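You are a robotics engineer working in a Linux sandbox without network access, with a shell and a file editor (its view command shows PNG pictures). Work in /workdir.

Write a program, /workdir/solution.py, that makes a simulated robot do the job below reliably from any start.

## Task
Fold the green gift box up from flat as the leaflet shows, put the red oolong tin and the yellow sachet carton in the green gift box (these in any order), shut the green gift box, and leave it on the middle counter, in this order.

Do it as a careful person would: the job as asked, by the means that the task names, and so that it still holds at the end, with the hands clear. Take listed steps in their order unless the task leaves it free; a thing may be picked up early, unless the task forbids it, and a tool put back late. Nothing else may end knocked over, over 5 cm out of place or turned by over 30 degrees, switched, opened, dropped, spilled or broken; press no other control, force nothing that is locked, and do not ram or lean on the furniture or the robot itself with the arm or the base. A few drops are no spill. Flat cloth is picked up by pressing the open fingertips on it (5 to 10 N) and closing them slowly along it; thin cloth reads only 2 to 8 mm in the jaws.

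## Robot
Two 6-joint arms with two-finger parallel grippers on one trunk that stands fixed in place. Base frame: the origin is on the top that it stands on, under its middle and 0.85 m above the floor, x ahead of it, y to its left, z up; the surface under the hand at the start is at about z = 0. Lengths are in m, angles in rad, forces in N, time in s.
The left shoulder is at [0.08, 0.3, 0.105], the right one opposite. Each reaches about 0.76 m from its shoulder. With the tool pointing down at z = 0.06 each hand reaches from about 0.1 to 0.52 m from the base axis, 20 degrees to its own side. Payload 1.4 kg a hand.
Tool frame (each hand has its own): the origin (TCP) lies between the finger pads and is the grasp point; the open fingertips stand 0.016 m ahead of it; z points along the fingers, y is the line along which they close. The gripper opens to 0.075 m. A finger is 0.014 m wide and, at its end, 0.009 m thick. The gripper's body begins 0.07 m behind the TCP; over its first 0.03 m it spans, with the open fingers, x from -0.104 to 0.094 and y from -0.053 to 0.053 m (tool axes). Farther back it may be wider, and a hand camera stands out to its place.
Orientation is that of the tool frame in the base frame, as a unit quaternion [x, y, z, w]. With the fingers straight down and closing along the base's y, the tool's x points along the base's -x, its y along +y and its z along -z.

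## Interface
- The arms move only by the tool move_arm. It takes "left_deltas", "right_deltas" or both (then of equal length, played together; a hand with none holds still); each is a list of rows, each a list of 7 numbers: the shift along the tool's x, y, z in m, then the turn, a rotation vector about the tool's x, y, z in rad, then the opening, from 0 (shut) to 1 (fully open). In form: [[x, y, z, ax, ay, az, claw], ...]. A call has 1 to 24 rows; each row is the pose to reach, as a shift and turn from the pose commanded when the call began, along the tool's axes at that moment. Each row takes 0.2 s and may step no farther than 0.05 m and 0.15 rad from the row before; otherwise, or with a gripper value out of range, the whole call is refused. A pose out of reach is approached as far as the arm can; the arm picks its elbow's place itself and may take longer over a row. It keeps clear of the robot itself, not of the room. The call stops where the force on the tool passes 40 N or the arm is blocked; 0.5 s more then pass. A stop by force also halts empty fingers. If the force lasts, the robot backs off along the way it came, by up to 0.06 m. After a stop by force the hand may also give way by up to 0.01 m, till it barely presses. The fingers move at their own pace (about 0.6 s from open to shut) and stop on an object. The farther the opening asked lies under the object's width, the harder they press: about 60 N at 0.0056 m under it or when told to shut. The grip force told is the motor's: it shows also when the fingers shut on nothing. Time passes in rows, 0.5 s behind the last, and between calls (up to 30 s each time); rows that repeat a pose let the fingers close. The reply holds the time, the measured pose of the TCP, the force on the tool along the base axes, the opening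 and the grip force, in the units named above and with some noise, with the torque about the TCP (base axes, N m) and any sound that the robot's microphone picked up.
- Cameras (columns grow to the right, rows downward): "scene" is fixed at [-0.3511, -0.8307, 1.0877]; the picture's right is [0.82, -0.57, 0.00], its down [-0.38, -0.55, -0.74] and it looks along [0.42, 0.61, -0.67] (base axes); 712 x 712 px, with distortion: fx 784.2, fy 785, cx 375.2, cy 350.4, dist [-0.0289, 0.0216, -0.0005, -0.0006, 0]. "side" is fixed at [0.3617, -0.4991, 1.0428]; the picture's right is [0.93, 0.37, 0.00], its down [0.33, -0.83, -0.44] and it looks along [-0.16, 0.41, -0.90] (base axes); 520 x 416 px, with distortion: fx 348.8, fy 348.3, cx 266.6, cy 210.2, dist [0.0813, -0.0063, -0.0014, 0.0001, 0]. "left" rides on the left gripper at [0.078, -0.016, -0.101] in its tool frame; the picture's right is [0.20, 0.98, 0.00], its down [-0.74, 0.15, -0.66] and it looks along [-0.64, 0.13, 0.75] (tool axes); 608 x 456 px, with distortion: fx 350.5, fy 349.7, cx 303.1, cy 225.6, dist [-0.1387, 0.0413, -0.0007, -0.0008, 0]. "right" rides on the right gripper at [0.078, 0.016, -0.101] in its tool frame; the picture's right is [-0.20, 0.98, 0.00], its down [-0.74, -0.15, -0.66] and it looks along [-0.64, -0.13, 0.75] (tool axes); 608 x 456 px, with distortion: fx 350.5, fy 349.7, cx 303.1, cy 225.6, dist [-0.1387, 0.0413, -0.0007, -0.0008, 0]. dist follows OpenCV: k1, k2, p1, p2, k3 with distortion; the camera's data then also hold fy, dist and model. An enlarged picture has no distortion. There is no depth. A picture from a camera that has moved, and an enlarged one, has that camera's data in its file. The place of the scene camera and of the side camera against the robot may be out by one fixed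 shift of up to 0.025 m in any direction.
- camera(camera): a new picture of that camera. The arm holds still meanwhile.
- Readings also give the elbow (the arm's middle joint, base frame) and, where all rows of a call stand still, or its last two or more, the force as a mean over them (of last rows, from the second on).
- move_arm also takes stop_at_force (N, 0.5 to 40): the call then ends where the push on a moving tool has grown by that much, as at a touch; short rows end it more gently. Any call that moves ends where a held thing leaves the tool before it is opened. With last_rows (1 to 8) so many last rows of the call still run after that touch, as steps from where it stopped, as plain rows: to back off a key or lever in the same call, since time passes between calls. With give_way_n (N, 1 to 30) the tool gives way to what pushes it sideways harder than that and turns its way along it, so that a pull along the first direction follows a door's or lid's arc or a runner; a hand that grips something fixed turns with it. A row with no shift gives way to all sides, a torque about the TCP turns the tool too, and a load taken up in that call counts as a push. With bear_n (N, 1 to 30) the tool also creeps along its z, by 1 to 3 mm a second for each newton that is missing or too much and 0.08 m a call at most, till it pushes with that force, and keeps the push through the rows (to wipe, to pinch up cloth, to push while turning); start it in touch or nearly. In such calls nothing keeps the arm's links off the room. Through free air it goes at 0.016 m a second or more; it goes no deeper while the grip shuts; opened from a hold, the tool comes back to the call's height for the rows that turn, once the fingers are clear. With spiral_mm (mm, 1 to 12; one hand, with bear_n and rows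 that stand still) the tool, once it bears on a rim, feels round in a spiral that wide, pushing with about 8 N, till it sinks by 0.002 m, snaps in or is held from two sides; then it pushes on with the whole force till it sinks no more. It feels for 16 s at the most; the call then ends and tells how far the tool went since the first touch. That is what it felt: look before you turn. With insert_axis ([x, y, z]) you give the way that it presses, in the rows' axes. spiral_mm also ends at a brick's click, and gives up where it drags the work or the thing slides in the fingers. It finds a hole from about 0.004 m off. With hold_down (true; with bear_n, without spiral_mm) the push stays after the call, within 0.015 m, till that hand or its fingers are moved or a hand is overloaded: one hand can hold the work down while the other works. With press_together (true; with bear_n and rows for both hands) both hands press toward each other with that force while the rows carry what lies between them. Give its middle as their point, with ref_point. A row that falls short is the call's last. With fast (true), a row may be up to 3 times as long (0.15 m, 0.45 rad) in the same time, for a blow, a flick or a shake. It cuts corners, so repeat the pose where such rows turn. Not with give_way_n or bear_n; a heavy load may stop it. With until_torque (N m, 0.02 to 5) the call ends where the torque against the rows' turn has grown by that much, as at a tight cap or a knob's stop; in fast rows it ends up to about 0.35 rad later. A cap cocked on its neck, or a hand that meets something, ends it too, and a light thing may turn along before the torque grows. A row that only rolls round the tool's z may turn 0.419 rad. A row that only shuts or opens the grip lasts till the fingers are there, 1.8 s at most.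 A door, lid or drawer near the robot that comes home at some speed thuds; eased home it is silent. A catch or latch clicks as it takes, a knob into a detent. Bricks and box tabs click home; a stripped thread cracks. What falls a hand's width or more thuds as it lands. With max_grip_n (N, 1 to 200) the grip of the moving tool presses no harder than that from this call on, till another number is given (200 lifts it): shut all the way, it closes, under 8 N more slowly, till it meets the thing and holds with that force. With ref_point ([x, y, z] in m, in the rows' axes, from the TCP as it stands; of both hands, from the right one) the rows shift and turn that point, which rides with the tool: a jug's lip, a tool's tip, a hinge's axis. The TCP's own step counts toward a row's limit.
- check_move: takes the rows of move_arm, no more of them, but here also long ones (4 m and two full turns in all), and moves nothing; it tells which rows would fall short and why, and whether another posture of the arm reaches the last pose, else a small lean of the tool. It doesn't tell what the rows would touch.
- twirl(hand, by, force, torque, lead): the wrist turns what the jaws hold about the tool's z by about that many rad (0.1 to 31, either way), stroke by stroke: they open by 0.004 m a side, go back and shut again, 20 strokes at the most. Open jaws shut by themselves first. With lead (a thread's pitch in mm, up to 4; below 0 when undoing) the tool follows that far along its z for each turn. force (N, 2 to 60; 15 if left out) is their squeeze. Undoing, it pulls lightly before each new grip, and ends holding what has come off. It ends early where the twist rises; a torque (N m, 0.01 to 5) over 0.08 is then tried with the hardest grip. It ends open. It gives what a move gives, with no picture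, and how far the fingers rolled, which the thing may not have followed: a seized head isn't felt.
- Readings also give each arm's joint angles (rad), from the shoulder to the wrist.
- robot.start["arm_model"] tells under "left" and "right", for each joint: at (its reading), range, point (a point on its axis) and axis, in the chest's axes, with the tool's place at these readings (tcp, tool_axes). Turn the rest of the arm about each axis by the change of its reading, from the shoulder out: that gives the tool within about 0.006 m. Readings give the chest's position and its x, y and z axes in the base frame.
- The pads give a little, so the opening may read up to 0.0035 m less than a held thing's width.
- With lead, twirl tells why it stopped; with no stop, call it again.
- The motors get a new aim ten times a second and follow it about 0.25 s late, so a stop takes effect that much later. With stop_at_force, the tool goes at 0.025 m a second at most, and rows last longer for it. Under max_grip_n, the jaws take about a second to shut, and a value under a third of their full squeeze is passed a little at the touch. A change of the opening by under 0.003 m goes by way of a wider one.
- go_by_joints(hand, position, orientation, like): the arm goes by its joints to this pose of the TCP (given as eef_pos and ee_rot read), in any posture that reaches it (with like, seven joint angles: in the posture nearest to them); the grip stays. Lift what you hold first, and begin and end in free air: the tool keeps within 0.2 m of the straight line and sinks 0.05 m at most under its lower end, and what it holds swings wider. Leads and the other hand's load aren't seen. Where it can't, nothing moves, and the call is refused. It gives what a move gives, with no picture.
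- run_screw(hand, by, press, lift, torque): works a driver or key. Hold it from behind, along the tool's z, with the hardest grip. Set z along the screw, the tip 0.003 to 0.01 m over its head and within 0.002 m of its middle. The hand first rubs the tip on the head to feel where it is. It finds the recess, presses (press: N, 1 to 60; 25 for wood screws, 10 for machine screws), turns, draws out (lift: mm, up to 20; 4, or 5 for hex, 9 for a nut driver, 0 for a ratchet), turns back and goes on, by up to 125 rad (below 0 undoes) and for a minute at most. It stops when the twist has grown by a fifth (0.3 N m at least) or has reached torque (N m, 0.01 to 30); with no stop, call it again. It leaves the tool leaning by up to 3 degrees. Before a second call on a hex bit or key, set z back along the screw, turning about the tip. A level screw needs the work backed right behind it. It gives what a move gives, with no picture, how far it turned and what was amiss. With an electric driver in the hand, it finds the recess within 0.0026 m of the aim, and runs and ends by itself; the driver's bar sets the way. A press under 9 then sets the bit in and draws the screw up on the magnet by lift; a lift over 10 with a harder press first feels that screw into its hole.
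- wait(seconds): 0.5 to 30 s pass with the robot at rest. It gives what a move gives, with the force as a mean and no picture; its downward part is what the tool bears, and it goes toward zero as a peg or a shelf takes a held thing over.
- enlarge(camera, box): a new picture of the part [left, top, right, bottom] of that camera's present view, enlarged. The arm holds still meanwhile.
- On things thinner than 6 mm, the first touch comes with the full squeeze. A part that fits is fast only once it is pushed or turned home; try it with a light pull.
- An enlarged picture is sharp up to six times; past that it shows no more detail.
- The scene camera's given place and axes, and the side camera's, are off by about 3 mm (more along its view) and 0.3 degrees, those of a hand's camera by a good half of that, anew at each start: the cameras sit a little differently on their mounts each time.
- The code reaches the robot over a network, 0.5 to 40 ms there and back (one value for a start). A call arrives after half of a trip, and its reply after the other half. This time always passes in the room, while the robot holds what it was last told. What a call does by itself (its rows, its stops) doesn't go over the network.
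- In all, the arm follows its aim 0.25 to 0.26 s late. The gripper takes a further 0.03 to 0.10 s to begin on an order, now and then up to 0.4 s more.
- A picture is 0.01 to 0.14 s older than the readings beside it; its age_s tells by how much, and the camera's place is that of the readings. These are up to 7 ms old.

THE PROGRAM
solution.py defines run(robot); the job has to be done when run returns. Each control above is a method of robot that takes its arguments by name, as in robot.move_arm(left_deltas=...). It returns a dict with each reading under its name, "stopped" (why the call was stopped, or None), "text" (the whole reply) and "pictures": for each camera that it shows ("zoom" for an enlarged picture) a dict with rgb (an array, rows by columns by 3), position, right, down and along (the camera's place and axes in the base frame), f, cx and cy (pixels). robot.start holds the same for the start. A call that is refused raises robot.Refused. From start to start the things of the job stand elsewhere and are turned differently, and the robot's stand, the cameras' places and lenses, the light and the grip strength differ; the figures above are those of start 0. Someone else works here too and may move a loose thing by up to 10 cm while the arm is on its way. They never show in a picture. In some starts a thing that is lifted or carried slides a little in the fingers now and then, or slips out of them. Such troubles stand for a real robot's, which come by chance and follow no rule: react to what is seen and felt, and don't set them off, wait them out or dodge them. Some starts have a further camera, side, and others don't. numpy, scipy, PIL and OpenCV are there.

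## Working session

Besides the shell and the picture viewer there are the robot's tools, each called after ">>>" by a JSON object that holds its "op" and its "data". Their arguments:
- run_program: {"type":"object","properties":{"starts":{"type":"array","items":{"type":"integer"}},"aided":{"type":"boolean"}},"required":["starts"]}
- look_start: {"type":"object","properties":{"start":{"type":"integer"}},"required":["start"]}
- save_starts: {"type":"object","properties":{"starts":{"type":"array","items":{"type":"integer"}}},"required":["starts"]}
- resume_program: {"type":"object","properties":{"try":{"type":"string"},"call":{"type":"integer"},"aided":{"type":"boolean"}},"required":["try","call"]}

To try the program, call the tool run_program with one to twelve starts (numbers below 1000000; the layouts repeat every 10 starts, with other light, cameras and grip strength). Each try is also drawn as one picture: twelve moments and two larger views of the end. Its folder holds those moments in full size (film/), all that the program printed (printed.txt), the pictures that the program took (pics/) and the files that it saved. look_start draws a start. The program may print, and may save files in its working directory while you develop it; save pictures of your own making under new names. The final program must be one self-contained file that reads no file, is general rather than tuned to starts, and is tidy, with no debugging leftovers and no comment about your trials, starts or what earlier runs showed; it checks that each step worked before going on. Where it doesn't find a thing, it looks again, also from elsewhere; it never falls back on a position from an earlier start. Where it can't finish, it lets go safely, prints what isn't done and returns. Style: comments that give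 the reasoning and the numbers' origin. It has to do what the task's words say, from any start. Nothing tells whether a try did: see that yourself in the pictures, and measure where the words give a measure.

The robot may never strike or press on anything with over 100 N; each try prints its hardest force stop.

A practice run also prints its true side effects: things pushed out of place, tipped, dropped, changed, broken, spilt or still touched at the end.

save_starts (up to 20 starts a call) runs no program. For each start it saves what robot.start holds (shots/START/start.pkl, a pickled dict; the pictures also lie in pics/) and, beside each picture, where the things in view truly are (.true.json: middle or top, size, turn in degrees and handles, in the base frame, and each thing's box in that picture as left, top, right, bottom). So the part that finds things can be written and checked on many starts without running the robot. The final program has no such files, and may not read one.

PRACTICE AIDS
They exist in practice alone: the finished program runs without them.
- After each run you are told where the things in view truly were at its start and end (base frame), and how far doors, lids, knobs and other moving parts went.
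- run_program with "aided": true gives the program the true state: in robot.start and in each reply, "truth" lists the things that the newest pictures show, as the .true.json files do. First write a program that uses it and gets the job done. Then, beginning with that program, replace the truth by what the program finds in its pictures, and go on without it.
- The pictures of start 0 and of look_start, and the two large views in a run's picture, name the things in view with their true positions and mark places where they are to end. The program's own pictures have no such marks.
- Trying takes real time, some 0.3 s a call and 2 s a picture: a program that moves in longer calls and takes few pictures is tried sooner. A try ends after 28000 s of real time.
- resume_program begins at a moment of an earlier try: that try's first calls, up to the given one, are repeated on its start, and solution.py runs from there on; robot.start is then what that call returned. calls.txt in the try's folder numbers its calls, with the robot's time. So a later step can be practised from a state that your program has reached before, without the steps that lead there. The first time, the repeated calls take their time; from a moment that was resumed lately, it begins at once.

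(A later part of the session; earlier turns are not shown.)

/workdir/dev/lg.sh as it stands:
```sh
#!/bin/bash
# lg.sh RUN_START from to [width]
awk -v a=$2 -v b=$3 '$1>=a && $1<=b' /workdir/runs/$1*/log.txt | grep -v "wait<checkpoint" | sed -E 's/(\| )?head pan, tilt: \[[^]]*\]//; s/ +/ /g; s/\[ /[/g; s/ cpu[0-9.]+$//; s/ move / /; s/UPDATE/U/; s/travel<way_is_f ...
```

```bash
cd /workdir; dev/lg.sh 086_start117 660 730 230; for s in 110 111 112 113 115; do n=$(grep "====== shut_lid" runs/086_start$s/log.txt | awk '{print $1}'); echo "== $s"; dev/lg.sh 086_start$s $n 999 230 | grep -v "travel\|face"; done
```

```text
 661 1052.1 U[scsiri] fit 0.89 n0 box [238.2 25.2 2. ] err [1.2 -0.8 0. ] F 88 B 90 tuck 40 feL 89 beL 89 wL 101 oL 90 tL 83 iL 96 feR 89 beR 89 wR 99 oR 90 tR 83 iR 96
 662 1053.7 ====== shut_lid cpu 108
 663 1056.5 hold_front<shut_lid l11 F[-4 3 2] w2.4 g51 stops so far: 2, the hardest at 40 N {box245,-21,-18}
 665 1056.5 U[scsi] fit 0.95 n0 box [247.2 -21.7 -18.3] err [2.2 -0.7 -0.3] F 89 B 90 tuck 40 feL 89 beL 89 wL 101 oL 90 tL 83 iL 96 feR 89 beR 89 wR 97 oR 90 tR 83 iR 96
 666 1059.0 withdraw<release<shut_lid l8 F[-1 0 -4] w28.2 g0 stops so far: 2, the hardest at 40 N 
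 667 1064.7 take_route<travel<park<shut_lid l24 F[-5 -1 -2] w28.2 g0 stops so far: 2, the hardest at 40 N 
 668 1065.5 take_route<travel<park<shut_lid l1 F[-2 0 0] w28.2 g0 stops so far: 2, the hardest at 40 N 
 670 1065.5 U[scsi] fit 0.93 n0 box [247.4 -21.9 -18.4] err [2.4 -0.9 -0.4] F 90 B 90 tuck 39 feL 89 beL 89 wL 100 oL 91 tL 83 iL 96 feR 89 beR 89 wR 98 oR 90 tR 83 iR 96
 671 1069.7 take_route<travel<approach<shut_lid r14 F[2 1 1] w37.7 g0 stops so far: 2, the hardest at 40 N 
 674 1069.7 U[scsiri] fit 0.92 n0 box [247.3 -21.8 -18.4] err [2.3 -0.8 -0.4] F 89 B 90 tuck 40 feL 89 beL 89 wL 100 oL 91 tL 83 iL 96 feR 89 beR 89 wR 98 oR 90 tR 83 iR 96
 675 1070.9 approach<shut_lid r1 F[6 3 5] w37.7 g0 stops so far: 2, the hardest at 40 N 
 676 1076.5 shut_lid r24 F[-4 -3 -1] w39.8 g2 stops so far: 2, the hardest at 40 N | stopped in row 24 (right hand): the held thing left the tool; the commanded pose is now the measured one {box248,-22,-18 B91 lid31 tuck106}
 677 1079.5 shut_lid l10 F[0 0 1] w28.2 g0 r10 F[-2 3 4] w36.1 g1 stops so far: 2, the hardest at 40 N {box252,-24,-18 lid69 tuck85}
 678 1081.4 shut_lid r4 F[1 0 3] w32.3 g0 stops so far: 2, the hardest at 40 N {lid80 tuck69}
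 679 1083.3 shut_lid r6 F[0 -5 0] w70.4 g0 stops so far: 2, the hardest at 40 N {lid75 tuck60}
 680 1085.5 shut_lid r8 F[-4 -3 13] w70.4 g1 stops so far: 2, the hardest at 40 N {lid86 tuck33}
 681 1089.0 wait wait<shut_lid stops so far: 2, the hardest at 40 N 
 682 1091.8 shut_lid r11 F[0 1 -3] w70.0 g0 stops so far: 2, the hardest at 40 N {lid52 tuck47}
 683 1093.7 take_route<face<inspect<shut_lid r6 F[1 3 4] w69.5 g2 stops so far: 2, the hardest at 40 N {box260,-45,-17 lid69 tuck7}
 684 1094.4 go_b face<inspect<shut_lid r0 F[2 0 2] w69.4 g2 stops so far: 2, the hardest at 40 N 
 687 1094.4 U[scsiri] fit 0.82 n0 box [260.8 -45.5 -16.7] err [0.8 -0.5 0.3] F 88 B 92 lid 69 tuck 5 feL 89 beL 89 wL 90(99!) oL 91 tL 83 iL 96 feR 89 beR 89 wR 90(97) oR 90 tR 83 iR 96
 688 1096.5 ====== shut_lid cpu 112
 690 1096.5 U[scsi] fit 0.88 n0 box [260.9 -45.4 -16.7] err [1.9 -0.4 0.3] F 88 B 90 lid 72 tuck 4 feL 89 beL 89 wL 90(99!) oL 91 tL 83 iL 96 feR 89 beR 89 wR 90(97) oR 90 tR 83 iR 96
 691 1099.8 take_route<travel<approach<shut_lid r16 F[-1 2 4] w20.5 g2 stops so far: 2, the hardest at 40 N | stopped in row 5 (right hand): the held thing left the tool; the commanded pose is now the measured one {box272,-47,-18 
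 692 1102.8 take_route<travel<approach<shut_lid l12 F[-4 -1 -2] w28.2 g0 r12 F[0 -1 2] w16.7 g0 stops so far: 2, the hardest at 40 N {box264,-34,-24 lid59 tuck0}
 693 1103.5 go_b travel<approach<shut_lid r0 F[0 -4 -3] w16.7 g0 stops so far: 2, the hardest at 40 N 
 696 1103.5 U[scsiri] fit 0.82 n0 box [265.1 -34.5 -23.9] err [1.1 -0.5 0.1] F 89 B 91 lid 60 feL 89 beL 89 wL 90(99!) oL 91 tL 83 iL 96 feR 89 beR 89 wR 90(97) oR 90 tR 83 iR 96
 696 1103.5 TROUBLE the box is not as it was shut_lid:2087>approach:1408
 697 1105.2 let_go<recover<recover l1 F[-3 -1 -3] w28.2 g0 stops so far: 2, the hardest at 40 N 
 698 1107.1 withdraw<let_go<recover<recover l7 F[-4 0 -3] w53.4 g0 stops so far: 2, the hardest at 40 N 
 699 1107.8 let_go<recover<recover r1 F[0 2 3] w16.7 g1 stops so far: 2, the hardest at 40 N 
 700 1109.8 withdraw<let_go<recover<recover r7 F[2 -1 -2] w41.8 g0 stops so far: 2, the hardest at 40 N {lid52}
 701 1110.8 take_route<travel<park<let_go<recover<recover l2 F[2 2 1] w53.4 g0 stops so far: 2, the hardest at 40 N 
 702 1111.5 go_b travel<park<let_go<recover<recover l0 F[4 0 2] w53.4 g0 stops so far: 2, the hardest at 40 N 
 703 1116.2 take_route<travel<park<let_go<recover<recover r18 F[-6 0 -3] w41.8 g0 stops so far: 2, the hardest at 40 N 
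 704 1120.4 take_route<face<recover<recover l18 F[4 -2 2] w53.4 g0 stops so far: 2, the hardest at 40 N 
 705 1123.6 take_route<face<recover<recover r12 F[0 2 3] w41.8 g0 stops so far: 2, the hardest at 40 N 
 709 1123.6 U[scsileri] fit 0.88 n0 box [265.5 -34.7 -24. ] err [1.5 -0.7 0. ] F 89 B 93 lid 50 tuck -6(0) feL 89 beL 89 wL 100 oL 91 tL 83 iL 96 feR 89 beR 89 wR 97 oR 90 tR 83 iR 96
 710 1129.1 take_route<travel<park<recover<recover l19 F[-4 0 -2] w53.4 g0 stops so far: 2, the hardest at 40 N 
 711 1132.7 take_route<travel<park<recover<recover r13 F[-6 1 -3] w41.8 g0 stops so far: 2, the hardest at 40 N 
 712 1133.7 ====== shut_lid cpu 117
 714 1133.7 U[scsi] fit 0.92 n0 box [265.6 -34.8 -23.9] err [1.6 -0.8 0.1] F 89 B 92 lid 52 tuck -5(0) feL 89 beL 89 wL 100 oL 91 tL 83 iL 96 feR 89 beR 89 wR 97 oR 90 tR 83 iR 96
 715 1138.0 take_route<travel<approach<shut_lid r17 F[2 4 1] w10.6 g0 stops so far: 2, the hardest at 40 N 
 718 1138.0 U[scsiri] fit 0.88 n0 box [265.6 -34.5 -24. ] err [1.6 -0.5 0. ] F 89 B 92 lid 52 feL 89 beL 89 wL 100 oL 90 tL 83 iL 96 feR 89 beR 89 wR 97 oR 90 tR 83 iR 96
 719 1139.2 approach<shut_lid r1 F[0 2 0] w10.6 g0 stops so far: 2, the hardest at 40 N 
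 720 1143.4 shut_lid r18 F[-1 5 4] w55.2 g0 stops so far: 2, the hardest at 40 N {box267,-35,-23 lid82 tuck4}
 721 1145.9 shut_lid r7 F[-1 2 10] w31.3 g0 stops so far: 2, the hardest at 40 N {lid88}
 722 1147.6 shut_lid r6 F[-4 0 16] w70.0 g0 stops so far: 2, the hardest at 40 N {box261,-32,-23^32 tuck-6}
 723 1149.4 shut_lid r8 F[-6 -3 14] w69.9 g0 stops so far: 3, the hardest at 47 N | stopped in row 7 (right hand): the force on the tool passed its limit at 47 N (the readings are from after the stop); the commanded pose is now th
 723 1149.4 TROUBLE stopped in row 7 (right hand): the force on the tool passed its limit at 47 N (the readings are from after the stop); the commanded pose is now the measured one shut_lid:2091>follow:1305>move:1056>move_together
 723 1149.4 END ['the lid is not shut']
== 110
 610 975.0 ====== shut_lid cpu 103
 611 977.7 hold_front<shut_lid l11 F[3 -3 2] w2.2 g60 {box257,-19,-18}
 613 977.7 U[scsi] fit 0.92 n0 box [245.4 -21.6 -18.5] err [-11.6 -2.6 -0.5] F 89 B 89 tuck 42 feL 89 beL 89 wL 100 oL 90 tL 83 iL 96 feR 89 beR 89 wR 99 oR 91 tR 83 iR 96
 614 980.2 withdraw<release<shut_lid l8 F[0 -1 -4] w28.3 g0 
 618 986.7 U[scsi] fit 0.94 n0 box [245.6 -21.7 -18.7] err [-11.4 -2.7 -0.7] F 89 B 89 tuck 42 feL 89 beL 89 wL 100 oL 90 tL 83 iL 96 feR 89 beR 89 wR 99 oR 90 tR 83 iR 96
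 622 990.6 U[scsiri] fit 0.93 n0 box [245.5 -21.9 -18.8] err [-11.5 -2.9 -0.8] F 89 B 89 tuck 41 feL 89 beL 89 wL 100 oL 90 tL 83 iL 96 feR 89 beR 89 wR 98 oR 90 tR 83 iR 96
 623 991.8 approach<shut_lid r1 F[6 4 5] w40.3 g0 
 624 997.7 shut_lid r24 F[2 2 5] w36.8 g2 {lid30 tuck109}
 625 1000.8 shut_lid r10 F[-2 0 4] w37.2 g5 {box262,-21,-18 F91 lid63}
 626 1002.3 shut_lid r4 F[-2 1 -4] w31.8 g0 stopped in row 4 (right hand): the held thing left the tool; the commanded pose is now the measured one {lid76 tuck102}
 627 1003.0 shut_lid l1 F[-5 -1 -3] w28.3 g0 r1 F[1 1 3] w31.9 g0 
 628 1004.8 shut_lid r6 F[-1 -2 -1] w70.6 g0 
 629 1006.9 shut_lid r8 F[1 0 5] w70.7 g1 {lid91 tuck88}
 630 1010.5 wait wait<shut_lid 
 631 1013.2 shut_lid r11 F[0 0 -3] w70.4 g0 
 636 1015.7 U[scsiri] fit 0.92 n0 box [250.3 -23.5 -18.6] err [-11.7 -2.5 -0.6] F 89 B 93 lid 90 tuck 89 feL 89 beL 89 wL 90(99!) oL 90 tL 83 iL 96 feR 89 beR 89 wR 90(98) oR 90 tR 83 iR 96
 640 1019.5 U[scsiriri] fit 0.92 n0 box [250.6 -23.1 -18.6] err [-11.4 -2.1 -0.6] F 88 B 94 lid 90 tuck 89 feL 89 beL 89 wL 90(99!) oL 90 tL 83 iL 96 feR 89 beR 89 wR 90(98) oR 90 tR 83 iR 96
 645 1028.2 U[scsiririri] fit 0.91 n0 box [250.7 -23.3 -18.6] err [-11.3 -2.3 -0.6] F 88 B 93 lid 90 tuck 89 feL 89 beL 89 wL 90(99!) oL 90 tL 83 iL 96 feR 89 beR 89 wR 90(98) oR 90 tR 83 iR 96
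 646 1030.2 ====== None cpu 107
 648 1036.5 END []
== 111
 594 939.2 ====== shut_lid cpu 101
 595 941.9 hold_front<shut_lid l11 F[2 -1 6] w2.9 g50 {box255,-20,-18}
 597 941.9 U[scsi] fit 0.90 n0 box [244.9 -21.1 -18.4] err [-10.1 -1.1 -0.4] F 89 B 89 tuck 42 feL 89 beL 89 wL 101(96) oL 90 tL 83 iL 96 feR 89 beR 89 wR 98 oR 90 tR 83 iR 96
 598 944.4 withdraw<release<shut_lid l8 F[0 -2 -3] w28.3 g0 
 602 951.0 U[scsi] fit 0.91 n0 box [244.2 -21. -18.5] err [-9.8 -1. -0.5] F 89 B 89 tuck 40 feL 89 beL 89 wL 100(96) oL 90 tL 83 iL 96 feR 89 beR 89 wR 97 oR 90 tR 83 iR 96
 606 955.0 U[scsiri] fit 0.93 n0 box [244. -21. -18.4] err [-10. -1. -0.4] F 90 B 89 tuck 40 feL 89 beL 89 wL 99 oL 90 tL 83 iL 96 feR 89 beR 89 wR 97 oR 90 tR 83 iR 96
 607 956.2 approach<shut_lid r1 F[-4 -4 -5] w39.4 g0 
 608 962.0 shut_lid r24 F[3 2 5] w35.0 g3 {box251,-19,-19 B91 lid32 tuck116}
 609 964.9 shut_lid r9 F[-1 -1 6] w36.1 g1 {box254,-20,-19 lid66 tuck106}
 610 966.2 shut_lid r4 F[-1 0 -3] w31.0 g0 stopped in row 4 (right hand): the held thing left the tool; the commanded pose is now the measured one {lid75 tuck102 wR95}
 611 967.0 shut_lid l1 F[-5 -2 -3] w28.3 g0 r1 F[2 0 4] w31.0 g0 
 612 968.8 shut_lid r6 F[-1 -5 -2] w70.2 g0 
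 613 970.9 shut_lid r8 F[0 -4 3] w70.6 g1 {lid91 tuck88}
 614 974.4 wait wait<shut_lid 
 615 977.4 shut_lid r11 F[0 3 -2] w70.3 g0 
 620 980.0 U[scsiri] fit 0.91 n0 box [246.1 -20.9 -19.3] err [-9.9 -0.9 -0.3] F 88 B 93 lid 90 tuck 89 feL 89 beL 89 wL 90(96) oL 90 tL 83 iL 96 feR 89 beR 89 wR 90(95) oR 90 tR 83 iR 96
 624 982.7 U[scsiriri] fit 0.88 n0 box [246.2 -21.4 -19.5] err [-9.8 -1.4 -0.5] F 88 B 93 lid 90 tuck 86 feL 89 beL 89 wL 90(96) oL 91 tL 83 iL 96 feR 89 beR 89 wR 90(95) oR 89 tR 83 iR 96
 625 984.4 ====== None cpu 104
 626 987.8 END []
== 112
 617 963.8 ====== shut_lid cpu 104
 618 966.6 hold_front<shut_lid l11 F[-4 4 0] w2.4 g57 {box248,-22,-18 tuck46}
 620 966.6 U[scsi] fit 0.88 n0 box [247.4 -17.8 -18.3] err [-0.6 4.2 -0.3] F 89 B 92 tuck 47 feL 89 beL 89 wL 97 oL 90 tL 83(86) iL 96(93) feR 89 beR 89 wR 82 oR 90 tR 83(90) iR 96(89)
 621 969.0 withdraw<release<shut_lid l8 F[-1 -1 -3] w28.3 g0 {wL93}
 625 975.7 U[scsi] fit 0.88 n0 box [247.7 -17.7 -18.5] err [-0.3 4.3 -0.5] F 89 B 92 tuck 48 feL 89 beL 89 wL 97(93) oL 90 tL 83(86) iL 96(93) feR 89 beR 89 wR 82 oR 90 tR 83(90) iR 96(89)
 629 979.8 U[scsiri] fit 0.90 n0 box [247.8 -18. -18.6] err [-0.2 4. -0.6] F 91 B 92 tuck 46 feL 89 beL 89 wL 97(93) oL 90 tL 83(86) iL 96(93) feR 89 beR 89 wR 82 oR 90 tR 83(90) iR 96(89)
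 630 981.0 approach<shut_lid r1 F[-5 -4 -3] w43.3 g0 
 631 986.5 shut_lid r24 F[-3 -4 -2] w37.0 g1 stopped in row 24 (right hand): the held thing left the tool; the commanded pose is now the measured one {lid29 tuck114 wR86}
 632 989.4 shut_lid l9 F[2 0 2] w28.3 g0 r9 F[0 -3 2] w35.7 g3 {lid65 tuck109 wR88}
 633 991.1 shut_lid r4 F[0 0 1] w31.7 g1 stopped in row 4 (right hand): the held thing left the tool; the commanded pose is now the measured one {lid76 tuck101}
 634 991.8 shut_lid l1 F[-6 -1 -2] w28.3 g0 r1 F[-2 1 3] w31.7 g0 
 635 993.5 shut_lid r6 F[-1 -5 0] w70.0 g0 
 636 995.7 shut_lid r8 F[2 0 4] w70.3 g1 {lid91 tuck88}
 637 999.2 wait wait<shut_lid 
 638 1002.0 shut_lid r11 F[1 0 -3] w70.4 g0 
 643 1007.2 U[scsiri] fit 0.92 n0 box [246.8 -17.3 -18.8] err [-0.2 3.7 0.2] F 88 B 93 lid 90 tuck 89 feL 89 beL 89 wL 90(93) oL 90 tL 83(86) iL 96 feR 89 beR 89 wR 90 oR 90 tR 83(92!) iR 96(88!)
 647 1011.8 U[scsiriri] fit 0.90 n0 box [247.1 -17.1 -19. ] err [0.1 3.9 0. ] F 88 B 93 lid 90 tuck 89 feL 89 beL 89 wL 90(93) oL 90 tL 83(86) iL 96 feR 89 beR 89 wR 90 oR 90 tR 83(92!) iR 96(88!)
 651 1014.3 U[scsiririri] fit 0.90 n0 box [246.8 -17.4 -18.9] err [-0.2 3.6 0.1] F 88 B 93 lid 88(91) tuck 88 feL 89 beL 89 wL 90(93) oL 90 tL 83(86) iL 96 feR 89 beR 89 wR 90 oR 90 tR 83(92!) iR 96(88!)
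 652 1016.2 ====== None cpu 109
 653 1019.8 END []
== 113
 694 1081.2 ====== shut_lid cpu 115
 695 1083.9 hold_front<shut_lid l11 F[-6 5 9] w2.4 g51 stops so far: 2, the hardest at 40 N {box245,-21,-18 F91}
 697 1083.9 U[scsi] fit 0.77 n0 box [243.7 -18.6 -17.9] err [-1.3 2.4 0.1] F 91 B 89 tuck 43 feL 89 beL 89 wL 98 oL 90 tL 83 iL 96 feR 89 beR 89 wR 100 oR 90 tR 83(90) iR 96(89)
 698 1086.4 withdraw<release<shut_lid l8 F[-1 -2 -3] w28.0 g0 stops so far: 2, the hardest at 40 N {tuck48}
 703 1093.9 U[scsi] fit 0.84 n0 box [243.6 -18.6 -17.8] err [-1.4 2.4 0.2] F 91 B 89 tuck 43(48) feL 89 beL 89 wL 98 oL 90 tL 83 iL 96 feR 89 beR 89 wR 100 oR 90 tR 83(90) iR 96(89)
 707 1098.1 U[scsiri] fit 0.94 n0 box [243.7 -18.5 -17.8] err [-1.3 2.5 0.2] F 91 B 89 tuck 48 feL 89 beL 89 wL 99 oL 90 tL 83 iL 96 feR 89 beR 89 wR 100 oR 90 tR 83(90) iR 96(89)
 708 1099.3 approach<shut_lid r1 F[-6 -3 -5] w41.0 g0 stops so far: 2, the hardest at 40 N 
 709 1104.6 shut_lid r24 F[3 3 6] w37.2 g3 stops so far: 2, the hardest at 40 N {lid30 tuck110}
 710 1107.7 shut_lid r10 F[-2 0 6] w35.7 g2 stops so far: 2, the hardest at 40 N {box250,-21,-17 lid62 tuck107}
 711 1109.0 shut_lid r4 F[2 -1 4] w31.0 g1 stops so far: 2, the hardest at 40 N {lid75 tuck102 tR90 iR89}
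 712 1110.7 shut_lid r6 F[0 -3 -1] w70.2 g0 stops so far: 2, the hardest at 40 N 
 713 1112.9 shut_lid r8 F[0 2 5] w70.4 g2 stops so far: 2, the hardest at 40 N {lid91 tuck88}
 714 1116.4 wait wait<shut_lid stops so far: 2, the hardest at 40 N 
 715 1119.4 shut_lid r11 F[0 -4 -2] w70.1 g0 stops so far: 2, the hardest at 40 N 
 719 1124.1 U[scsiri] fit 0.79 n0 box [247.9 -19.1 -16.7] err [-2.1 1.9 0.3] F 89 B 93 lid 90 tuck 85(88) feL 89 beL 89 wL 90(96) oL 91 tL 83 iL 96 feR 89 beR 89 wR 90(99!) oR 90 tR 83(90) iR 96(89)
 723 1127.9 U[scsiriri] fit 0.91 n0 box [248. -18.9 -16.8] err [-2. 2.1 0.2] F 88 B 93 lid 97(91) tuck 85(88) feL 89 beL 89 wL 90(96) oL 91 tL 83 iL 96 feR 89 beR 89 wR 90(99!) oR 90 tR 83(90) iR 96(89)
 727 1132.2 U[scsiririri] fit 0.88 n0 box [248.1 -19. -16.8] err [-1.9 2. 0.2] F 88 B 93 lid 97(91) tuck 85(88) feL 89 beL 89 wL 90(96) oL 90 tL 83 iL 96 feR 89 beR 89 wR 90(99!) oR 90 tR 83(90) iR 96(89)
 728 1134.1 ====== None cpu 120
 729 1139.6 END []
== 115
 738 1132.8 ====== shut_lid cpu 117
 739 1135.5 hold_front<shut_lid l11 F[-4 2 10] w2.4 g59 stops so far: 3, the hardest at 40 N {box252,-21,-17 F91}
 741 1135.5 U[scsi] fit 0.87 n0 box [244.5 -18.2 -16.8] err [-7.5 2.8 0.2] F 89 B 90 tuck 41 feL 89 beL 89 wL 100 oL 90 tL 83 iL 96 feR 89 beR 89 wR 97 oR 90 tR 83 iR 96
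 742 1138.0 withdraw<release<shut_lid l8 F[-1 0 -3] w28.4 g0 stops so far: 3, the hardest at 40 N {tuck49}
 746 1144.5 U[scsi] fit 0.92 n0 box [245.1 -19. -17. ] err [-6.9 2. -0. ] F 90 B 90 tuck 48 feL 89 beL 89 wL 100 oL 90 tL 83 iL 96 feR 89 beR 89 wR 97 oR 90 tR 83 iR 96
 750 1148.6 U[scsiri] fit 0.92 n0 box [245.1 -19.4 -17.2] err [-6.9 1.6 -0.2] F 91 B 90 tuck 48 feL 89 beL 89 wL 100 oL 90 tL 83 iL 96 feR 89 beR 89 wR 97 oR 90 tR 83 iR 96
 751 1149.7 approach<shut_lid r1 F[5 4 4] w42.3 g0 stops so far: 3, the hardest at 40 N 
 752 1155.6 shut_lid r24 F[4 4 6] w36.9 g2 stops so far: 3, the hardest at 40 N {lid32 tuck113 wL94 wR94}
 753 1158.4 shut_lid r9 F[0 4 4] w36.3 g3 stops so far: 3, the hardest at 40 N {lid64 tuck110}
 754 1159.9 shut_lid r4 F[-1 1 -3] w33.1 g6 stops so far: 3, the hardest at 40 N | stopped in row 4 (right hand): the held thing left the tool; the commanded pose is now the measured one {lid76 tuck102}
 755 1160.6 shut_lid l1 F[3 0 2] w28.4 g0 r1 F[0 -3 4] w31.7 g1 stops so far: 3, the hardest at 40 N 
 756 1162.3 shut_lid r6 F[0 -5 -2] w69.8 g0 stops so far: 3, the hardest at 40 N 
 757 1164.5 shut_lid r8 F[0 -4 4] w69.9 g1 stops so far: 3, the hardest at 40 N {lid91 tuck88}
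 758 1168.0 wait wait<shut_lid stops so far: 3, the hardest at 40 N 
 759 1170.7 shut_lid r11 F[0 0 -3] w69.8 g0 stops so far: 3, the hardest at 40 N 
 764 1173.1 U[scsiri] fit 0.90 n0 box [246.9 -19.2 -17.5] err [-7.1 2.8 0.5] F 89 B 94 lid 86(91) tuck 90 feL 89 beL 89 wL 90(94) oL 90 tL 83 iL 96 feR 89 beR 89 wR 90(94) oR 90 tR 83 iR 96
 765 1174.8 ====== None cpu 120
 766 1177.8 END []
```

```bash
cd /workdir; cat src/a_geometry.py
```

```text
"""Folds the green gift box, packs the red tin and the yellow carton, and shuts the box.

Lengths are in mm, forces in N, angles in degrees (joint angles in rad); poses are 4 x 4 matrices.

The program keeps a model of the box (its pose and sixteen creases) and fits it to pictures after
every step. The same fit calibrates the cameras and the arms, whose readings alone are several
degrees off. What the model shows decides the next step, so a step that failed is done again.
"""
import collections
import contextlib
import copy
import itertools
import re

import cv2
import numpy as np
from scipy.sparse.csgraph import dijkstra
from scipy.spatial.transform import Rotation


class Trouble(Exception):
    """A step did not go as meant: let go, look, and decide anew."""


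class Blocked(Trouble):
    """There is no free way to a pose; nothing has moved."""


# ---------------------------------------------------------------------------------- geometry

X, Y, Z = np.eye(3)
NIL = np.zeros(3)
HANDS = ('left', 'right')
SIGN = {'left': 1, 'right': -1}
OTHER = {'left': 'right', 'right': 'left'}
norm = np.linalg.norm


def unit(v):
    return np.asarray(v, float) / norm(v)


def dot(a, b):
    return np.einsum('...i,...i->...', a, b)


def length(vectors):
    return np.sqrt(dot(vectors, vectors))


def heading(azimuth):
    return np.array([np.cos(np.radians(azimuth)), np.sin(np.radians(azimuth)), 0])


def bearing(v):
    return np.degrees(np.arctan2(v[1], v[0]))


def wrap(angle):
    return (angle + 180) % 360 - 180


def spin(vector):
    """Rotation matrix of a rotation vector in degrees."""
    return cv2.Rodrigues(np.radians(np.asarray(vector, float)))[0]


def turn(axis, angle):
    return spin(unit(axis) * angle)


def rotvec(R):
    return np.degrees(cv2.Rodrigues(np.ascontiguousarray(R))[0][:, 0])


def pose(p=NIL, R=np.eye(3)):
    T = np.eye(4)
    T[:3, :3], T[:3, 3] = R, p
    return T


def up(z):
    return pose([0, 0, z])


def flat(x, y, yaw):
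    return pose([x, y, 0], turn(Z, yaw))


def about(point, vector):
    R = spin(vector)
    return pose(point - R @ point, R)


def inv(T):
    return pose(-T[:3, :3].T @ T[:3, 3], T[:3, :3].T)


def apply(T, points):
    return np.asarray(points, float) @ T[:3, :3].T + T[:3, 3]


def mix(A, B, share):
    """The pose that share of the way from A to B."""
    return pose(A[:3, 3] + share * (B[:3, 3] - A[:3, 3]), A[:3, :3] @ spin(share * rotvec(A[:3, :3].T @ B[:3, :3])))


def gap(A, B):
    """Distance and angle between two poses."""
    return norm(A[:3, 3] - B[:3, 3]), norm(rotvec(A[:3, :3].T @ B[:3, :3]))


def blend(x, table):
    """Row of a table, interpolated at x in its first column."""
    columns = np.array(table, float).T
    return [np.interp(x, columns[0], column) for column in columns[1:]]


# ---------------------------------------------------------------------------------- the box
# The box's frame lies under the middle of its floor: x (called u) towards the lid, y (v) to the
# left. Panels are outlined where they lie in the flat blank; sizes are measured from pictures of it.
# A crease reads 0 when flat and 90 when the box is finished.

CARD = 3.0
HALF_DEPTH, HALF_WIDTH, HEIGHT = 51.4, 83.3, 61.1
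LID_FOOT, LID_END, TUCK_END = 112.5, 212.1, 266.0
EAR_FOOT, WING_FOOT = 80.0, 72.3
OUTER_END, TOP_END, INNER_END = 144.3, 151.0, 209.5
LETTER = {1: 'L', -1: 'R'}


def _panels():
    """name: (parent, a point on the crease, outline)"""
    def both(half):
        return half + [(u, -v) for u, v in half[::-1]]

    def strip(u0, u1, v):
        return both([(u0, v), (u1, v)])

    notch = [(11 * np.cos(a) - LID_FOOT, 11 * np.sin(a)) for a in np.radians([15, 45, 70, 90])]
    tuck = [(LID_END, 67), (246, 67), (253.7, 65.5), (260.1, 61.1), (264.5, 54.7), (TUCK_END, 47)]
    ear = [(54.5, EAR_FOOT), (54.5, 123), (58.5, 127.3), (93.5, 127.3), (108, 103), (109.7, EAR_FOOT)]
    wing = [(114, WING_FOOT), (118, 87), (127, 100), (140, 112), (155.5, 122.5), (185.5, 122.5), (204, WING_FOOT)]
    outer = [(-52, HALF_WIDTH), (-52, OUTER_END), (52, OUTER_END), (52, HALF_WIDTH)]
    top = [(-48.5, OUTER_END), (-48.5, TOP_END), (48.5, TOP_END), (48.5, OUTER_END)]
    inner = [(-48.2, TOP_END), (-45, INNER_END), (-10, INNER_END), (-8, 212.5), (8, 212.5), (10, INNER_END),
             (45, INNER_END), (48.2, TOP_END)]
    panels = {'floor': (None, None, strip(-HALF_DEPTH, HALF_DEPTH, HALF_WIDTH)),
              'front': ('floor', (-HALF_DEPTH, 0), both(notch + [(-LID_FOOT, EAR_FOOT), (-HALF_DEPTH, EAR_FOOT)])),
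              'back': ('floor', (HALF_DEPTH, 0), strip(HALF_DEPTH, LID_FOOT, EAR_FOOT)),
              'lid': ('back', (LID_FOOT, 0), strip(LID_FOOT, LID_END, WING_FOOT)),
              'tuck': ('lid', (LID_END, 0), both(tuck))}
    for s, k in LETTER.items():
        for name, parent, v, outline in (('front ear', 'front', EAR_FOOT, [(-u, v) for u, v in ear]),
                                         ('back ear', 'back', EAR_FOOT, ear), ('wing', 'lid', WING_FOOT, wing),
                                         ('outer', 'floor', HALF_WIDTH, outer), ('top', 'outer' + k, OUTER_END, top),
                                         ('inner', 'top' + k, TOP_END, inner)):
            panels[name + k] = (parent, (0, s * v), [(u, s * w) for u, w in outline])
    return panels


PANELS = _panels()
NAMES = list(PANELS)
CREASES = NAMES[1:]


def _hinge(name):
    """A point on the crease (at mid-thickness), its axis, and the way from it to the panel's free end."""
    point = np.array([*PANELS[name][1], CARD / 2])
    out = np.sign([point[0], point[1], 0])
    return point, np.cross(out, Z), out


def _twist(point, axis):
    A = np.zeros((4, 4))
    A[:3, :3] = np.cross(np.eye(3), axis)
    A[:3, 3] = np.cross(point, axis)
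    return A


def _hangs_on(panel, crease):
    return panel is not None and (panel == crease or _hangs_on(PANELS[panel][0], crease))


HINGE = {name: _hinge(name) for name in CREASES}
TWIST = {name: _twist(*HINGE[name][:2]) for name in CREASES}
HANGS_ON = np.array([[_hangs_on(panel, crease) for crease in CREASES] for panel in NAMES])


def fold(angles, box=np.eye(4)):
    """Pose of every panel. Creases not named are flat; angles may be arrays, for many boxes at once."""
    poses = {'floor': box}
    for name in CREASES:
        a, A = np.radians(angles.get(name, 0))[..., None, None], TWIST[name]
        poses[name] = poses[PANELS[name][0]] @ (np.eye(4) + np.sin(a) * A + (1 - np.cos(a)) * (A @ A))
    return poses


def _map():
    """Which panel lies where in the blank, four cells to the mm, with 80 mm of margin."""
    cells = np.full((620 * 4, 560 * 4), 255, np.uint8)
    for i, name in enumerate(NAMES):
        corners = (np.array(PANELS[name][2]) + [200, 310]) * 4 - .5
        cv2.fillPoly(cells, [np.round(corners * 16).astype(np.int32)], i, shift=4)
    return cells


PANEL_MAP = _map()
OUTSIDE = np.array([cv2.distanceTransform((PANEL_MAP[2::4, 2::4] != i).astype(np.uint8), cv2.DIST_L2, 5)
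                    for i in range(len(NAMES))])


def lookup(cells, u, v, per_mm=1):
    rows = np.clip((v + 310) * per_mm, 0, cells.shape[0] - 1).astype(int)
    return cells[rows, np.clip((u + 200) * per_mm, 0, cells.shape[1] - 1).astype(int)]


def cast(poses, eye, rays, names=NAMES):
    """What each ray meets first: distance, panel number (-1: none), and whether it is a face, not a cut edge."""
    far, who, face = np.full(len(rays), np.inf), np.full(len(rays), -1), np.zeros(len(rays), bool)
    for name in names:
        i, start, way = NAMES.index(name), apply(inv(poses[name]), eye), rays @ poses[name][:3, :3]
        for z, out in ((CARD, 1), (0, -1)):
            t = (z - start[2]) / np.where(abs(way[:, 2]) < 1e-9, 1e-9, way[:, 2])
            near = np.flatnonzero((t > 0) & (t < far))
            near = near[lookup(PANEL_MAP, start[0] + t[near] * way[near, 0], start[1] + t[near] * way[near, 1], 4) == i]
            far[near], who[near], face[near] = t[near], i, (start[2] - z) * out > 0
    return far, who, face


RIM_STEP = 3.0


def _rims():
    """Points along the cut edges: panel number, place, and the way out of the panel."""
    rows = []
    for i, name in enumerate(NAMES):
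        outline = np.array(PANELS[name][2], float)
        for a, b in zip(outline, np.roll(outline, -1, 0)):
            count = int(norm(b - a) / RIM_STEP) - 1
            for share in (np.arange(count) + 1) / (count + 1):
                p, along = a + share * (b - a), unit(b - a)
                for out in ([-along[1], along[0]], [along[1], -along[0]]):
                    if lookup(PANEL_MAP, *(p + .8 * np.array(out)), 4) == 255:
                        rows.append([i, *p, CARD / 2, *out, 0])
    rows = np.array(rows)
    return rows[:, 0].astype(int), rows[:, 1:4], rows[:, 4:]


def _folds():
    """Points along the creases: panel number, its parent's number, place, and the crease's axis."""
    rows = []
    for name in CREASES:
        point, axis, out = HINGE[name]
        corners = np.c_[PANELS[name][2], np.zeros(len(PANELS[name][2]))]
        ends = corners[abs((corners - point) @ out) < .1] @ axis
        for along in np.arange(ends.min() + RIM_STEP, ends.max() - RIM_STEP, RIM_STEP):
            rows.append([NAMES.index(name), NAMES.index(PANELS[name][0]), *point + along * axis, *axis])
    rows = np.array(rows)
    return rows[:, 0].astype(int), rows[:, 1].astype(int), rows[:, 2:5], rows[:, 5:]


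RIM_PANEL, RIM_POINT, RIM_OUT = _rims()
FOLD_PANEL, FOLD_PARENT, FOLD_POINT, FOLD_AXIS = _folds()


def stacked(poses):
    return np.stack(np.broadcast_arrays(*[poses[name] for name in NAMES]), -3)


def carry(frames, points):
    """Each point, moved by its own frame."""
    return swing(frames, points) + frames[..., :3, 3]


def swing(frames, vectors):
    return np.einsum('...ij,...j->...i', frames[..., :3, :3], vectors)


def _hull(name):
    """Sixteen corners round the panel, for drawing it."""
    corners = list(cv2.convexHull(np.float32(PANELS[name][2]))[:, 0])
    while len(corners) < 16:
        i = int(np.argmax([norm(corners[k] - corners[k - 1]) for k in range(len(corners))]))
        corners.insert(i, (corners[i] + corners[i - 1]) / 2)
    return np.c_[corners, np.full(16, CARD / 2), np.ones(16)]


HULL = {name: _hull(name) for name in NAMES}


def outlines(poses, names=NAMES):
    """Corners of these panels in the room: boxes x panels x corners x 3."""
    parts = [HULL[name] @ np.swapaxes(poses[name].reshape(-1, 4, 4), 1, 2) for name in names]
    return np.stack(np.broadcast_arrays(*parts), 1)[..., :3]
```

```bash
cd /workdir; cat src/d_motion.py
```

```text
# ---------------------------------------------------------------------------------- moving

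OPEN = 75.    # the jaws' full opening
HELD = grid((-30, 0, 30), (-11, 11), [13.])    # balls of 17 mm that stand for an item in the jaws
# The controller keeps hand and wrist off the robot itself by more than their own size.
SHY = np.r_[[7] * IN_FINGERS, [0] * 20, 9, 9, 15, 0, 0, 0, 0, -7]
SURE = {'robot': 8, 'other arm': 8, 'other hand': 4, 'counter': 8}    # these need that much less room than the card
LEVER = np.array([300, 350, 300, 240, 170, 80.])                      # about how far the hand goes per rad of each joint


def way(T=None, opening=None, force=None):
    """A waypoint: tool pose, jaw opening and the force to exert. What is left out stays as it is."""
    return T, opening, None if force is None else np.asarray(force, float)


def as_way(point):
    return point if isinstance(point, tuple) else way(point)


def from_rod(points, a, b):
    share = np.clip(dot(points - a, b - a) / dot(b - a, b - a), 0, 1)
    return length(points - a - share[..., None] * (b - a))


def columns(points):
    """Rows of x, y, z and 1 in single precision: the quickest layout for many points."""
    return np.float32([*points.reshape(-1, 3).T, np.ones(points.size // 3)])


def from_balls(points, others, radii):
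    flat_, least = columns(points), np.inf
    squares = np.sum(flat_[:3] ** 2, 0) + 1
    for row, radius in zip(np.float32(np.c_[-2 * others, np.sum(others ** 2, 1)]), np.float32(radii)):
        least = np.minimum(least, np.sqrt(squares + row @ flat_) - radius)
    return least.reshape(points.shape[:-1])


class Arm:
    """What one arm was last told."""

    def __init__(self, reading, joints):
        self.sent = reading    # its command, in the robot's own terms
        self.meant, self.opening, self.force = reading, OPEN, NIL    # and what that stands for
        self.joints, self.trend = joints, np.zeros(6)
        self.adrift = False    # after a stop its command is known only roughly
        self.load = None       # the item in its jaws


class Motion:
    """Moves the fingertips in true coordinates, and takes pictures."""

    def __init__(self, robot):
        self.robot, self.reply, self.world, self.clicks = robot, robot.start, World(), 0
        self.arms = {hand: Arm(self.reading(hand), self.joints(hand)) for hand in HANDS}
        pictures = robot.start['pictures']
        self.mounts = {hand: inv(self.reading(hand)) @ given_pose(pictures[hand]) for hand in HANDS}
        self.wary = 0    # further room kept from the robot itself, after the controller has objected to a way
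        self.tints = collections.defaultdict(list)
        self.wide = {source: self.develop(picture, source) for source, picture in pictures.items()}
        self.fixed = [source for source in ('scene', 'side') if source in pictures]

    def call(self, tool, **arguments):
        try:
            reply = getattr(self.robot, tool)(**arguments)
        except self.robot.Refused as refusal:
            raise Trouble(f'{tool} was refused: {refusal}')
        if 'left_eef_pos' in reply:
            self.reply = reply
        self.clicks += 'heard: click' in reply['text']
        return reply

    def wait(self, seconds):
        self.call('wait', seconds=seconds)

    def reading(self, hand):
        return pose(np.array(self.reply[hand + '_eef_pos']) * 1e3, Rotation.from_quat(self.reply[hand + '_ee_rot']).as_matrix())

    def joints(self, hand):
        return inverse(hand, self.reading(hand))[0]

    def width(self, hand):
        return self.reply[hand + '_gripper_width'] * 1e3

    def tool(self, hand):
        """Where the tool truly is. Joints that trail by more than their slack bear a load, and bend under it."""
        q, calibration = self.joints(hand), self.world.calibration(hand)
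        trail = inverse(hand, self.arms[hand].sent)[0] - q
        load = np.sign(trail) * np.maximum(abs(trail) - SLACK, 0) / GIVE
        return true_tool(hand, calibration, q - flex(calibration) * load)

    def posture(self, hand, T):
        """True joint angles for a true tool pose, and their margin to the limits of the readings."""
        calibration = self.world.calibration(hand)
        q, margin = inverse(hand, inv(footing(hand, calibration)) @ T)
        read = q - offsets(hand, calibration, q)
        return q, min(margin + .05, np.min(read - LOW), np.min(HIGH - read))

    def bodies(self, hand, q, opening):
        """The arm's balls at each row of true joint angles: where they are, and where the controller takes them to be."""
        q, calibration = np.atleast_2d(q), self.world.calibration(hand)
        return (apply(footing(hand, calibration), balls(hand, q, opening)),
                balls(hand, q - offsets(hand, calibration, q.mean(0)), opening))

    def body(self, hand, T=None):
        """The same for one arm as it stands, or as it would with its tool at T."""
        q = self.posture(hand, self.tool(hand) if T is None else T)[0]
        return [part[0] for part in self.bodies(hand, q, self.width(hand))]

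    # Pictures.

    def develop(self, picture, source):
        self.tints[source].append(tint_of(picture['rgb']))
        post = np.c_[np.r_[np.linspace(*POST, 14), [20 * Z]], [22] * 14 + [50]]
        robot_balls = np.vstack([np.c_[self.body(hand)[0], RADII] for hand in HANDS] + [post])
        return View(picture, source, np.median(self.tints[source], 0), robot_balls, self.mounts.get(source))

    def view(self, source, points=None, margin=30):
        """A new picture, enlarged to these points and a margin round them if any are given."""
        if points is None:
            return self.develop(self.call('camera', camera=source)['pictures'][source], source)
        wide = self.wide[source]
        wide.pose = self.world.camera(wide, self.world.state)
        pixels = wide.pixels(points)
        low, high = pixels.min(0), pixels.max(0)
        share = np.clip(np.max((high - low + 2 * margin / wide.scale(points.mean(0))) / wide.size), 1 / 6, 1)
        corner = np.clip((low + high - share * wide.size) / 2, 0, (1 - share) * wide.size)
        frame = [int(x) for x in (*corner, *corner + share * wide.size)]
        return self.develop(self.call('enlarge', camera=source, box=frame)['pictures']['zoom'], source)

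    # Moves along given ways.

    def command(self, hand, T, force):
        """The pose to ask for: ahead of each joint by its slack, and by what it gives under the force."""
        arm, calibration = self.arms[hand], self.world.calibration(hand)
        q, margin = self.posture(hand, T)
        if margin < -.06:
            raise Trouble(f'a pose is beyond the reach of the {hand} arm')
        push = torques(hand, q, force)[1]
        q = q - offsets(hand, calibration, q)
        moves = abs(q - arm.joints) > .0015
        arm.trend = np.where(moves, np.sign(q - arm.joints), arm.trend / 2)
        arm.joints = np.where(moves, q, arm.joints)
        return forward(hand, np.clip(q + arm.trend * SLACK + (GIVE + flex(calibration)) * push, LOW + .02, HIGH - .02))

    def move(self, hand, *ways, **options):
        self.move_together({hand: ways}, **options)

    def move_together(self, ways, step=8, twist=4.6, rest=0, **options):
        """Passes through waypoints, in rows of at most step mm and twist degrees, and rests for some rows."""
        rows = {hand: [] for hand in ways}
        for points in zip(*ways.values()):
            legs, count = {}, 1
            for hand, point in zip(ways, points):
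                arm = self.arms[hand]
                start = arm.meant, arm.opening, arm.force
                legs[hand] = start, [old if new is None else new for old, new in zip(start, as_way(point))]
                arm.meant, arm.opening, arm.force = legs[hand][1]
                distance, angle = gap(start[0], arm.meant)
                # The arm is ten times softer sideways, so a change of force there is a long step.
                pressing = norm((arm.force - start[2]) * [1, 1, .2]) / 2
                count = max(count, int(np.ceil(max(distance / step, angle / twist, pressing) - 1e-6)))
            for share in np.arange(1, count + 1) / count:
                for hand, ((T0, w0, F0), (T1, w1, F1)) in legs.items():
                    rows[hand].append((self.command(hand, mix(T0, T1, share), F0 + share * (F1 - F0)), w0 + share * (w1 - w0)))
        self.send({hand: part + part[-1:] * rest for hand, part in rows.items()}, options)

    def send(self, rows, options):
        """Plays rows of (command, opening), 24 to a call and within the limits of a row."""
        for _ in range(40):
            batch, origin, last = {hand: [] for hand in rows}, [], {hand: self.arms[hand].sent for hand in rows}
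            for i, row in enumerate(zip(*rows.values())):
                count = int(max(np.max(np.divide(gap(last[hand], T), (49, 8.4))) for hand, (T, _) in zip(rows, row))) + 1
                for hand, (T, opening) in zip(rows, row):
                    batch[hand] += [(mix(last[hand], T, share), opening) for share in np.arange(1, count + 1) / count]
                    last[hand] = T
                origin += [i] * count
            deltas = {}
            for hand, part in batch.items():
                steps = [(inv(self.arms[hand].sent) @ T, opening) for T, opening in part[:24]]
                deltas[hand + '_deltas'] = [np.r_[T[:3, 3] / 1e3, np.radians(rotvec(T[:3, :3])), np.clip(opening / OPEN, 0, 1)].tolist()
                                            for T, opening in steps]
            reply = self.call('move_arm', **deltas, **options)
            stop = reply['stopped'] or next((line for line in reply['text'].split('\n') if 'out of reach' in line), None)
            if stop is None:
                for hand, part in batch.items():
                    self.arms[hand].sent = part[:24][-1][0]
                if len(origin) <= 24:
                    return
                rows = {hand: part[24:] for hand, part in batch.items()}
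                continue
            # A stop sets the commands of both hands to where they are.
            resting = {hand: (arm.sent, arm.opening) for hand, arm in self.arms.items()}
            for hand in HANDS if reply['stopped'] else rows:
                self.arms[hand].sent, self.arms[hand].adrift = self.reading(hand), True
            # Card that gives way between the jaws is taken for a thing that has left them: go on.
            if 'left the tool' not in stop or any(arm.load for arm in self.arms.values()):
                raise Trouble(stop)
            done = min(int(re.search(r'row (\d+)', stop).group(1)), len(origin)) - 1
            rows = {hand: batch[hand][done:] if hand in batch else [resting[hand]] * (len(origin) - done) for hand in HANDS}
        raise Trouble('a move was stopped again and again')

    def feel(self, poses):
        """How much higher than these poses the fingertips meet a surface. 5 mm too deep is about 15 N."""
        self.move_together({hand: [up(3) @ T, up(-5) @ T] for hand, T in poses.items()}, step=3)
        return {hand: (apply(self.tool(hand), TIP) - apply(T, TIP))[2] + .03 * max(self.reply[hand + '_wrist_force'][2], 0)
                for hand, T in poses.items()}

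    # Moves through free air.

    def gaps(self, hand, q, opening, other=None):
        """Gap from each ball of this arm, at each row of joint angles, to each obstacle. The other hand
        is where it stands, or at the pose given."""
        world, q, gaps = self.world, np.atleast_2d(q), {}
        poses, others = fold(world.angles, world.box), self.body(OTHER[hand], other)
        points, own = self.bodies(hand, q, opening)
        points, radii = points[:, :IN_HAND + 9], RADII[:IN_HAND + 9]
        gaps['other arm'] = from_balls(own[:, :IN_HAND + 9], others[1], RADII) - radii - 8
        if self.arms[hand].load:
            *_, knuckle, _, _, R = links(hand, q)
            held = apply(footing(hand, world.calibration(hand)), knuckle[:, None] + (HELD + HAND) @ np.swapaxes(R, 1, 2))
            points, radii = np.concatenate([points, held], 1), np.r_[radii, [17] * len(HELD)]
        flat_, shape = columns(points), (3, *points.shape[:2])
        for name, outside in zip(NAMES, OUTSIDE):
            u, v, z = (np.float32(inv(poses[name])[:3]) @ flat_).reshape(shape)
            gaps[name] = np.sqrt(lookup(outside, u, v) ** 2 + np.maximum(abs(z - CARD / 2) - CARD / 2, 0) ** 2) - radii
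        for name, T in world.items.items():
            local = (np.float32(inv(T)[:3]) @ flat_).reshape(shape)
            gaps[name] = norm(np.maximum(abs(local) - ITEMS[name][:, None, None] / 2, 0), axis=0) - radii
        gaps['counter'] = points[..., 2] - radii
        if world.leaflet:
            foot, right, left = world.leaflet
            before = (foot + LEAFLET_LEAN * points[..., 2] - points[..., 0]) * .91
            beside = np.maximum(right - points[..., 1], points[..., 1] - left) - 30
            gaps['leaflet'] = np.maximum(before, beside) - radii - 5
        gaps['other hand'] = from_balls(points, others[0][:IN_HAND], RADII[:IN_HAND]) - radii - 3
        near, foot = own[:, :IN_HAND + 3], FOOT[hand]
        gaps['robot'] = np.min([from_rod(near, foot - 100 * Z, foot - 31 * Z) - 62,
                                from_rod(near, own[:, IN_HAND + 13, None], own[:, IN_HAND + 8, None]) - 45,
                                length(near - 26 * Z) - 50, from_rod(near, *POST) - 19,
                                length(near - [-17, foot[1], -2]) - 138], 0) - RADII[:IN_HAND + 3] - SHY
        return gaps

    def room(self, hand, q, opening):
        return np.min([part.min(1) for part in self.gaps(hand, q, opening).values()], 0)

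    def ease(self, hand, T, opening, other=None):
        """What a working pose has to spare, up to 15 mm: from the robot, the leaflet and the joints' limits."""
        q, margin = self.posture(hand, T)
        gaps = self.gaps(hand, q, opening, other)
        return min(15, 80 * margin, *[gaps[name].min() for name in ('robot', 'other arm', 'other hand', 'leaflet') if name in gaps])

    def toll(self, hand, q, opening):
        """What a mm of way costs at each row of joint angles, and the least room there. The cost rises steeply
        under 22 mm: a light touch would shift the card."""
        room = np.array([part.min(1) + SURE.get(name, 0) - self.wary * (name in ('robot', 'other arm'))
                         for name, part in self.gaps(hand, q, opening).items()])
        lack = np.maximum(22 - room, 0)
        return 1 + np.sum((lack / 4) ** 2 + (lack / 9) ** 6, 0), room.min(0)

    def survey(self, hand, starts, ends, opening, stride):
        """For legs that are straight in joint space: their costs, and postures along them with the room there."""
        lengths = norm((ends - starts) * LEVER, axis=1)
        counts = (lengths / stride).astype(int) + 1
        q = np.vstack([a + np.outer(np.arange(n) + .5, b - a) / n for a, b, n in zip(starts, ends, counts)])
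        toll, room = np.hstack([self.toll(hand, part, opening) for part in np.array_split(q, len(q) // 800 + 1)])
        cuts = np.cumsum(counts)[:-1]
        return 10 + lengths * np.add.reduceat(toll, np.r_[0, cuts]) / counts, np.split(q, cuts), np.split(room, cuts)

    def vias(self, hand, corners, opening, chance, spread):
        """Postures with room at which a way may bend: back from its ends, and scattered round it."""
        stand, poses = footing(hand, self.world.calibration(hand)), []
        for q in corners[[0, -1]]:
            T = stand @ forward(hand, q)
            poses += [T @ up(-chance.uniform(20, 90)), up(chance.uniform(20, 70)) @ T]
        marks = np.r_[0, np.cumsum(norm(np.diff(corners, axis=0) * LEVER, axis=1))]
        line = np.array([np.interp(np.linspace(0, marks[-1], 12), marks, column) for column in corners.T]).T
        groups = [[self.posture(hand, T)[0]] for T in poses]
        for q in np.repeat(line, [3] + [2] * 10 + [3], 0):    # of each group, the nearest with room is taken
            T, reach = stand @ forward(hand, q), spread * chance.uniform(.3, 1)
            groups.append([self.posture(hand, pose(reach * chance.normal(size=3)) @ T)[0] for _ in range(3)]
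                          + list(q + chance.normal(size=(9, 6)) * reach / LEVER))
        q = np.clip(np.vstack(groups), LOW + .1, HIGH - .1)
        tolls = np.split(self.toll(hand, q, opening)[0], np.cumsum([len(group) for group in groups])[:-1])
        q = np.split(q, np.cumsum([len(group) for group in groups])[:-1])
        return [group[np.argmin(toll)] for group, toll in zip(q, tolls) if toll.min() < 60]

    def route(self, hand, q0, q1, opening):
        """A way with room, as legs of postures and the room at them. It begins straight, and is bent at
        scattered postures for as long as that is needed: all legs between them are surveyed roughly, and
        those of the cheapest chain closely."""
        chance, corners = np.random.default_rng(len(self.tints['scene'])), np.array([q0, q1])
        ends = self.toll(hand, corners, opening)[1]
        for spread, enough in ((70, 19), (40, 15), (110, 12), (30, 10), (150, 8), (50, 6), (90, 4), (25, 0), (25, -5)):
            _, postures, rooms = self.survey(hand, corners[:-1], corners[1:], opening, 7)
            gone = 7 * np.arange(sum(map(len, rooms)))    # near its ends a way cannot have much more room than these
            needed = np.minimum(min(enough, 0) - 1 + np.minimum(ends[0] + gone / 6, ends[1] + gone[::-1] / 6), enough)
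            if ends[1] < -15:
                break
            if np.all(np.concatenate(rooms) >= needed):
                return [(np.r_[q, [end]], room) for q, end, room in zip(postures, corners[1:], rooms)]
            nodes = np.array([q0, q1, *corners[1:-1], *self.vias(hand, corners, opening, chance, spread)])
            a, b = np.triu_indices(len(nodes), 1)
            costs, close = np.zeros((len(nodes),) * 2), np.zeros((len(nodes),) * 2, bool)
            costs[a, b] = self.survey(hand, nodes[a], nodes[b], opening, 50)[0]
            while True:
                before, chain = dijkstra(costs, False, 1, return_predecessors=True)[1], [0]
                while chain[-1] != 1:
                    chain.append(before[chain[-1]])
                a, b = np.sort([chain[:-1], chain[1:]], 0)
                if close[a, b].all():
                    break
                costs[a, b], close[a, b] = self.survey(hand, nodes[a], nodes[b], opening, 9)[0], True
            corners = nodes[chain]
        raise Blocked(f'there is no free way for the {hand} hand')

    def travel(self, hand, T, opening=None):
        """Takes a hand through free air to a pose."""
        arm = self.arms[hand]
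        for self.wary in (0, 12, 24):
            try:
                self.take_route(hand, T, arm.opening if opening is None else opening)
                break
            except Trouble as trouble:
                if 'would meet' not in str(trouble) or self.wary == 24:
                    raise
        if arm.adrift:    # an absolute command puts the record right again
            self.call('go_by_joints', hand=hand, position=(arm.sent[:3, 3] / 1e3).tolist(),
                      orientation=Rotation.from_matrix(arm.sent[:3, :3]).as_quat().tolist(), like=self.reply[hand + '_joint angles'])
            arm.adrift = False

    def take_route(self, hand, T, opening):
        """The soft wrist trails in fast rows, so where there is little room they shrink from 35 mm to 10."""
        arm = self.arms[hand]
        arm.meant, arm.force = self.tool(hand), NIL
        stand, q = footing(hand, self.world.calibration(hand)), self.posture(hand, arm.meant)[0]
        kept = [arm.meant] * int(1 + max(arm.opening - opening, 0) // 25)    # rows for the jaws to narrow
        for postures, rooms in self.route(hand, q, self.posture(hand, T)[0], self.width(hand) if arm.load else opening):
            poses = [stand @ forward(hand, q) for q in postures]
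            for this, following, room in zip(poses, poses[1:], rooms):
                if np.max(np.divide(gap(kept[-1], following), (34, 6.5))) > np.clip(room / 30, .3, 1):
                    kept.append(this)
            kept.append(poses[-1])
        self.move(hand, *[way(P, opening) for P in kept[1:-1] + [T]], step=35, twist=6.6)
```

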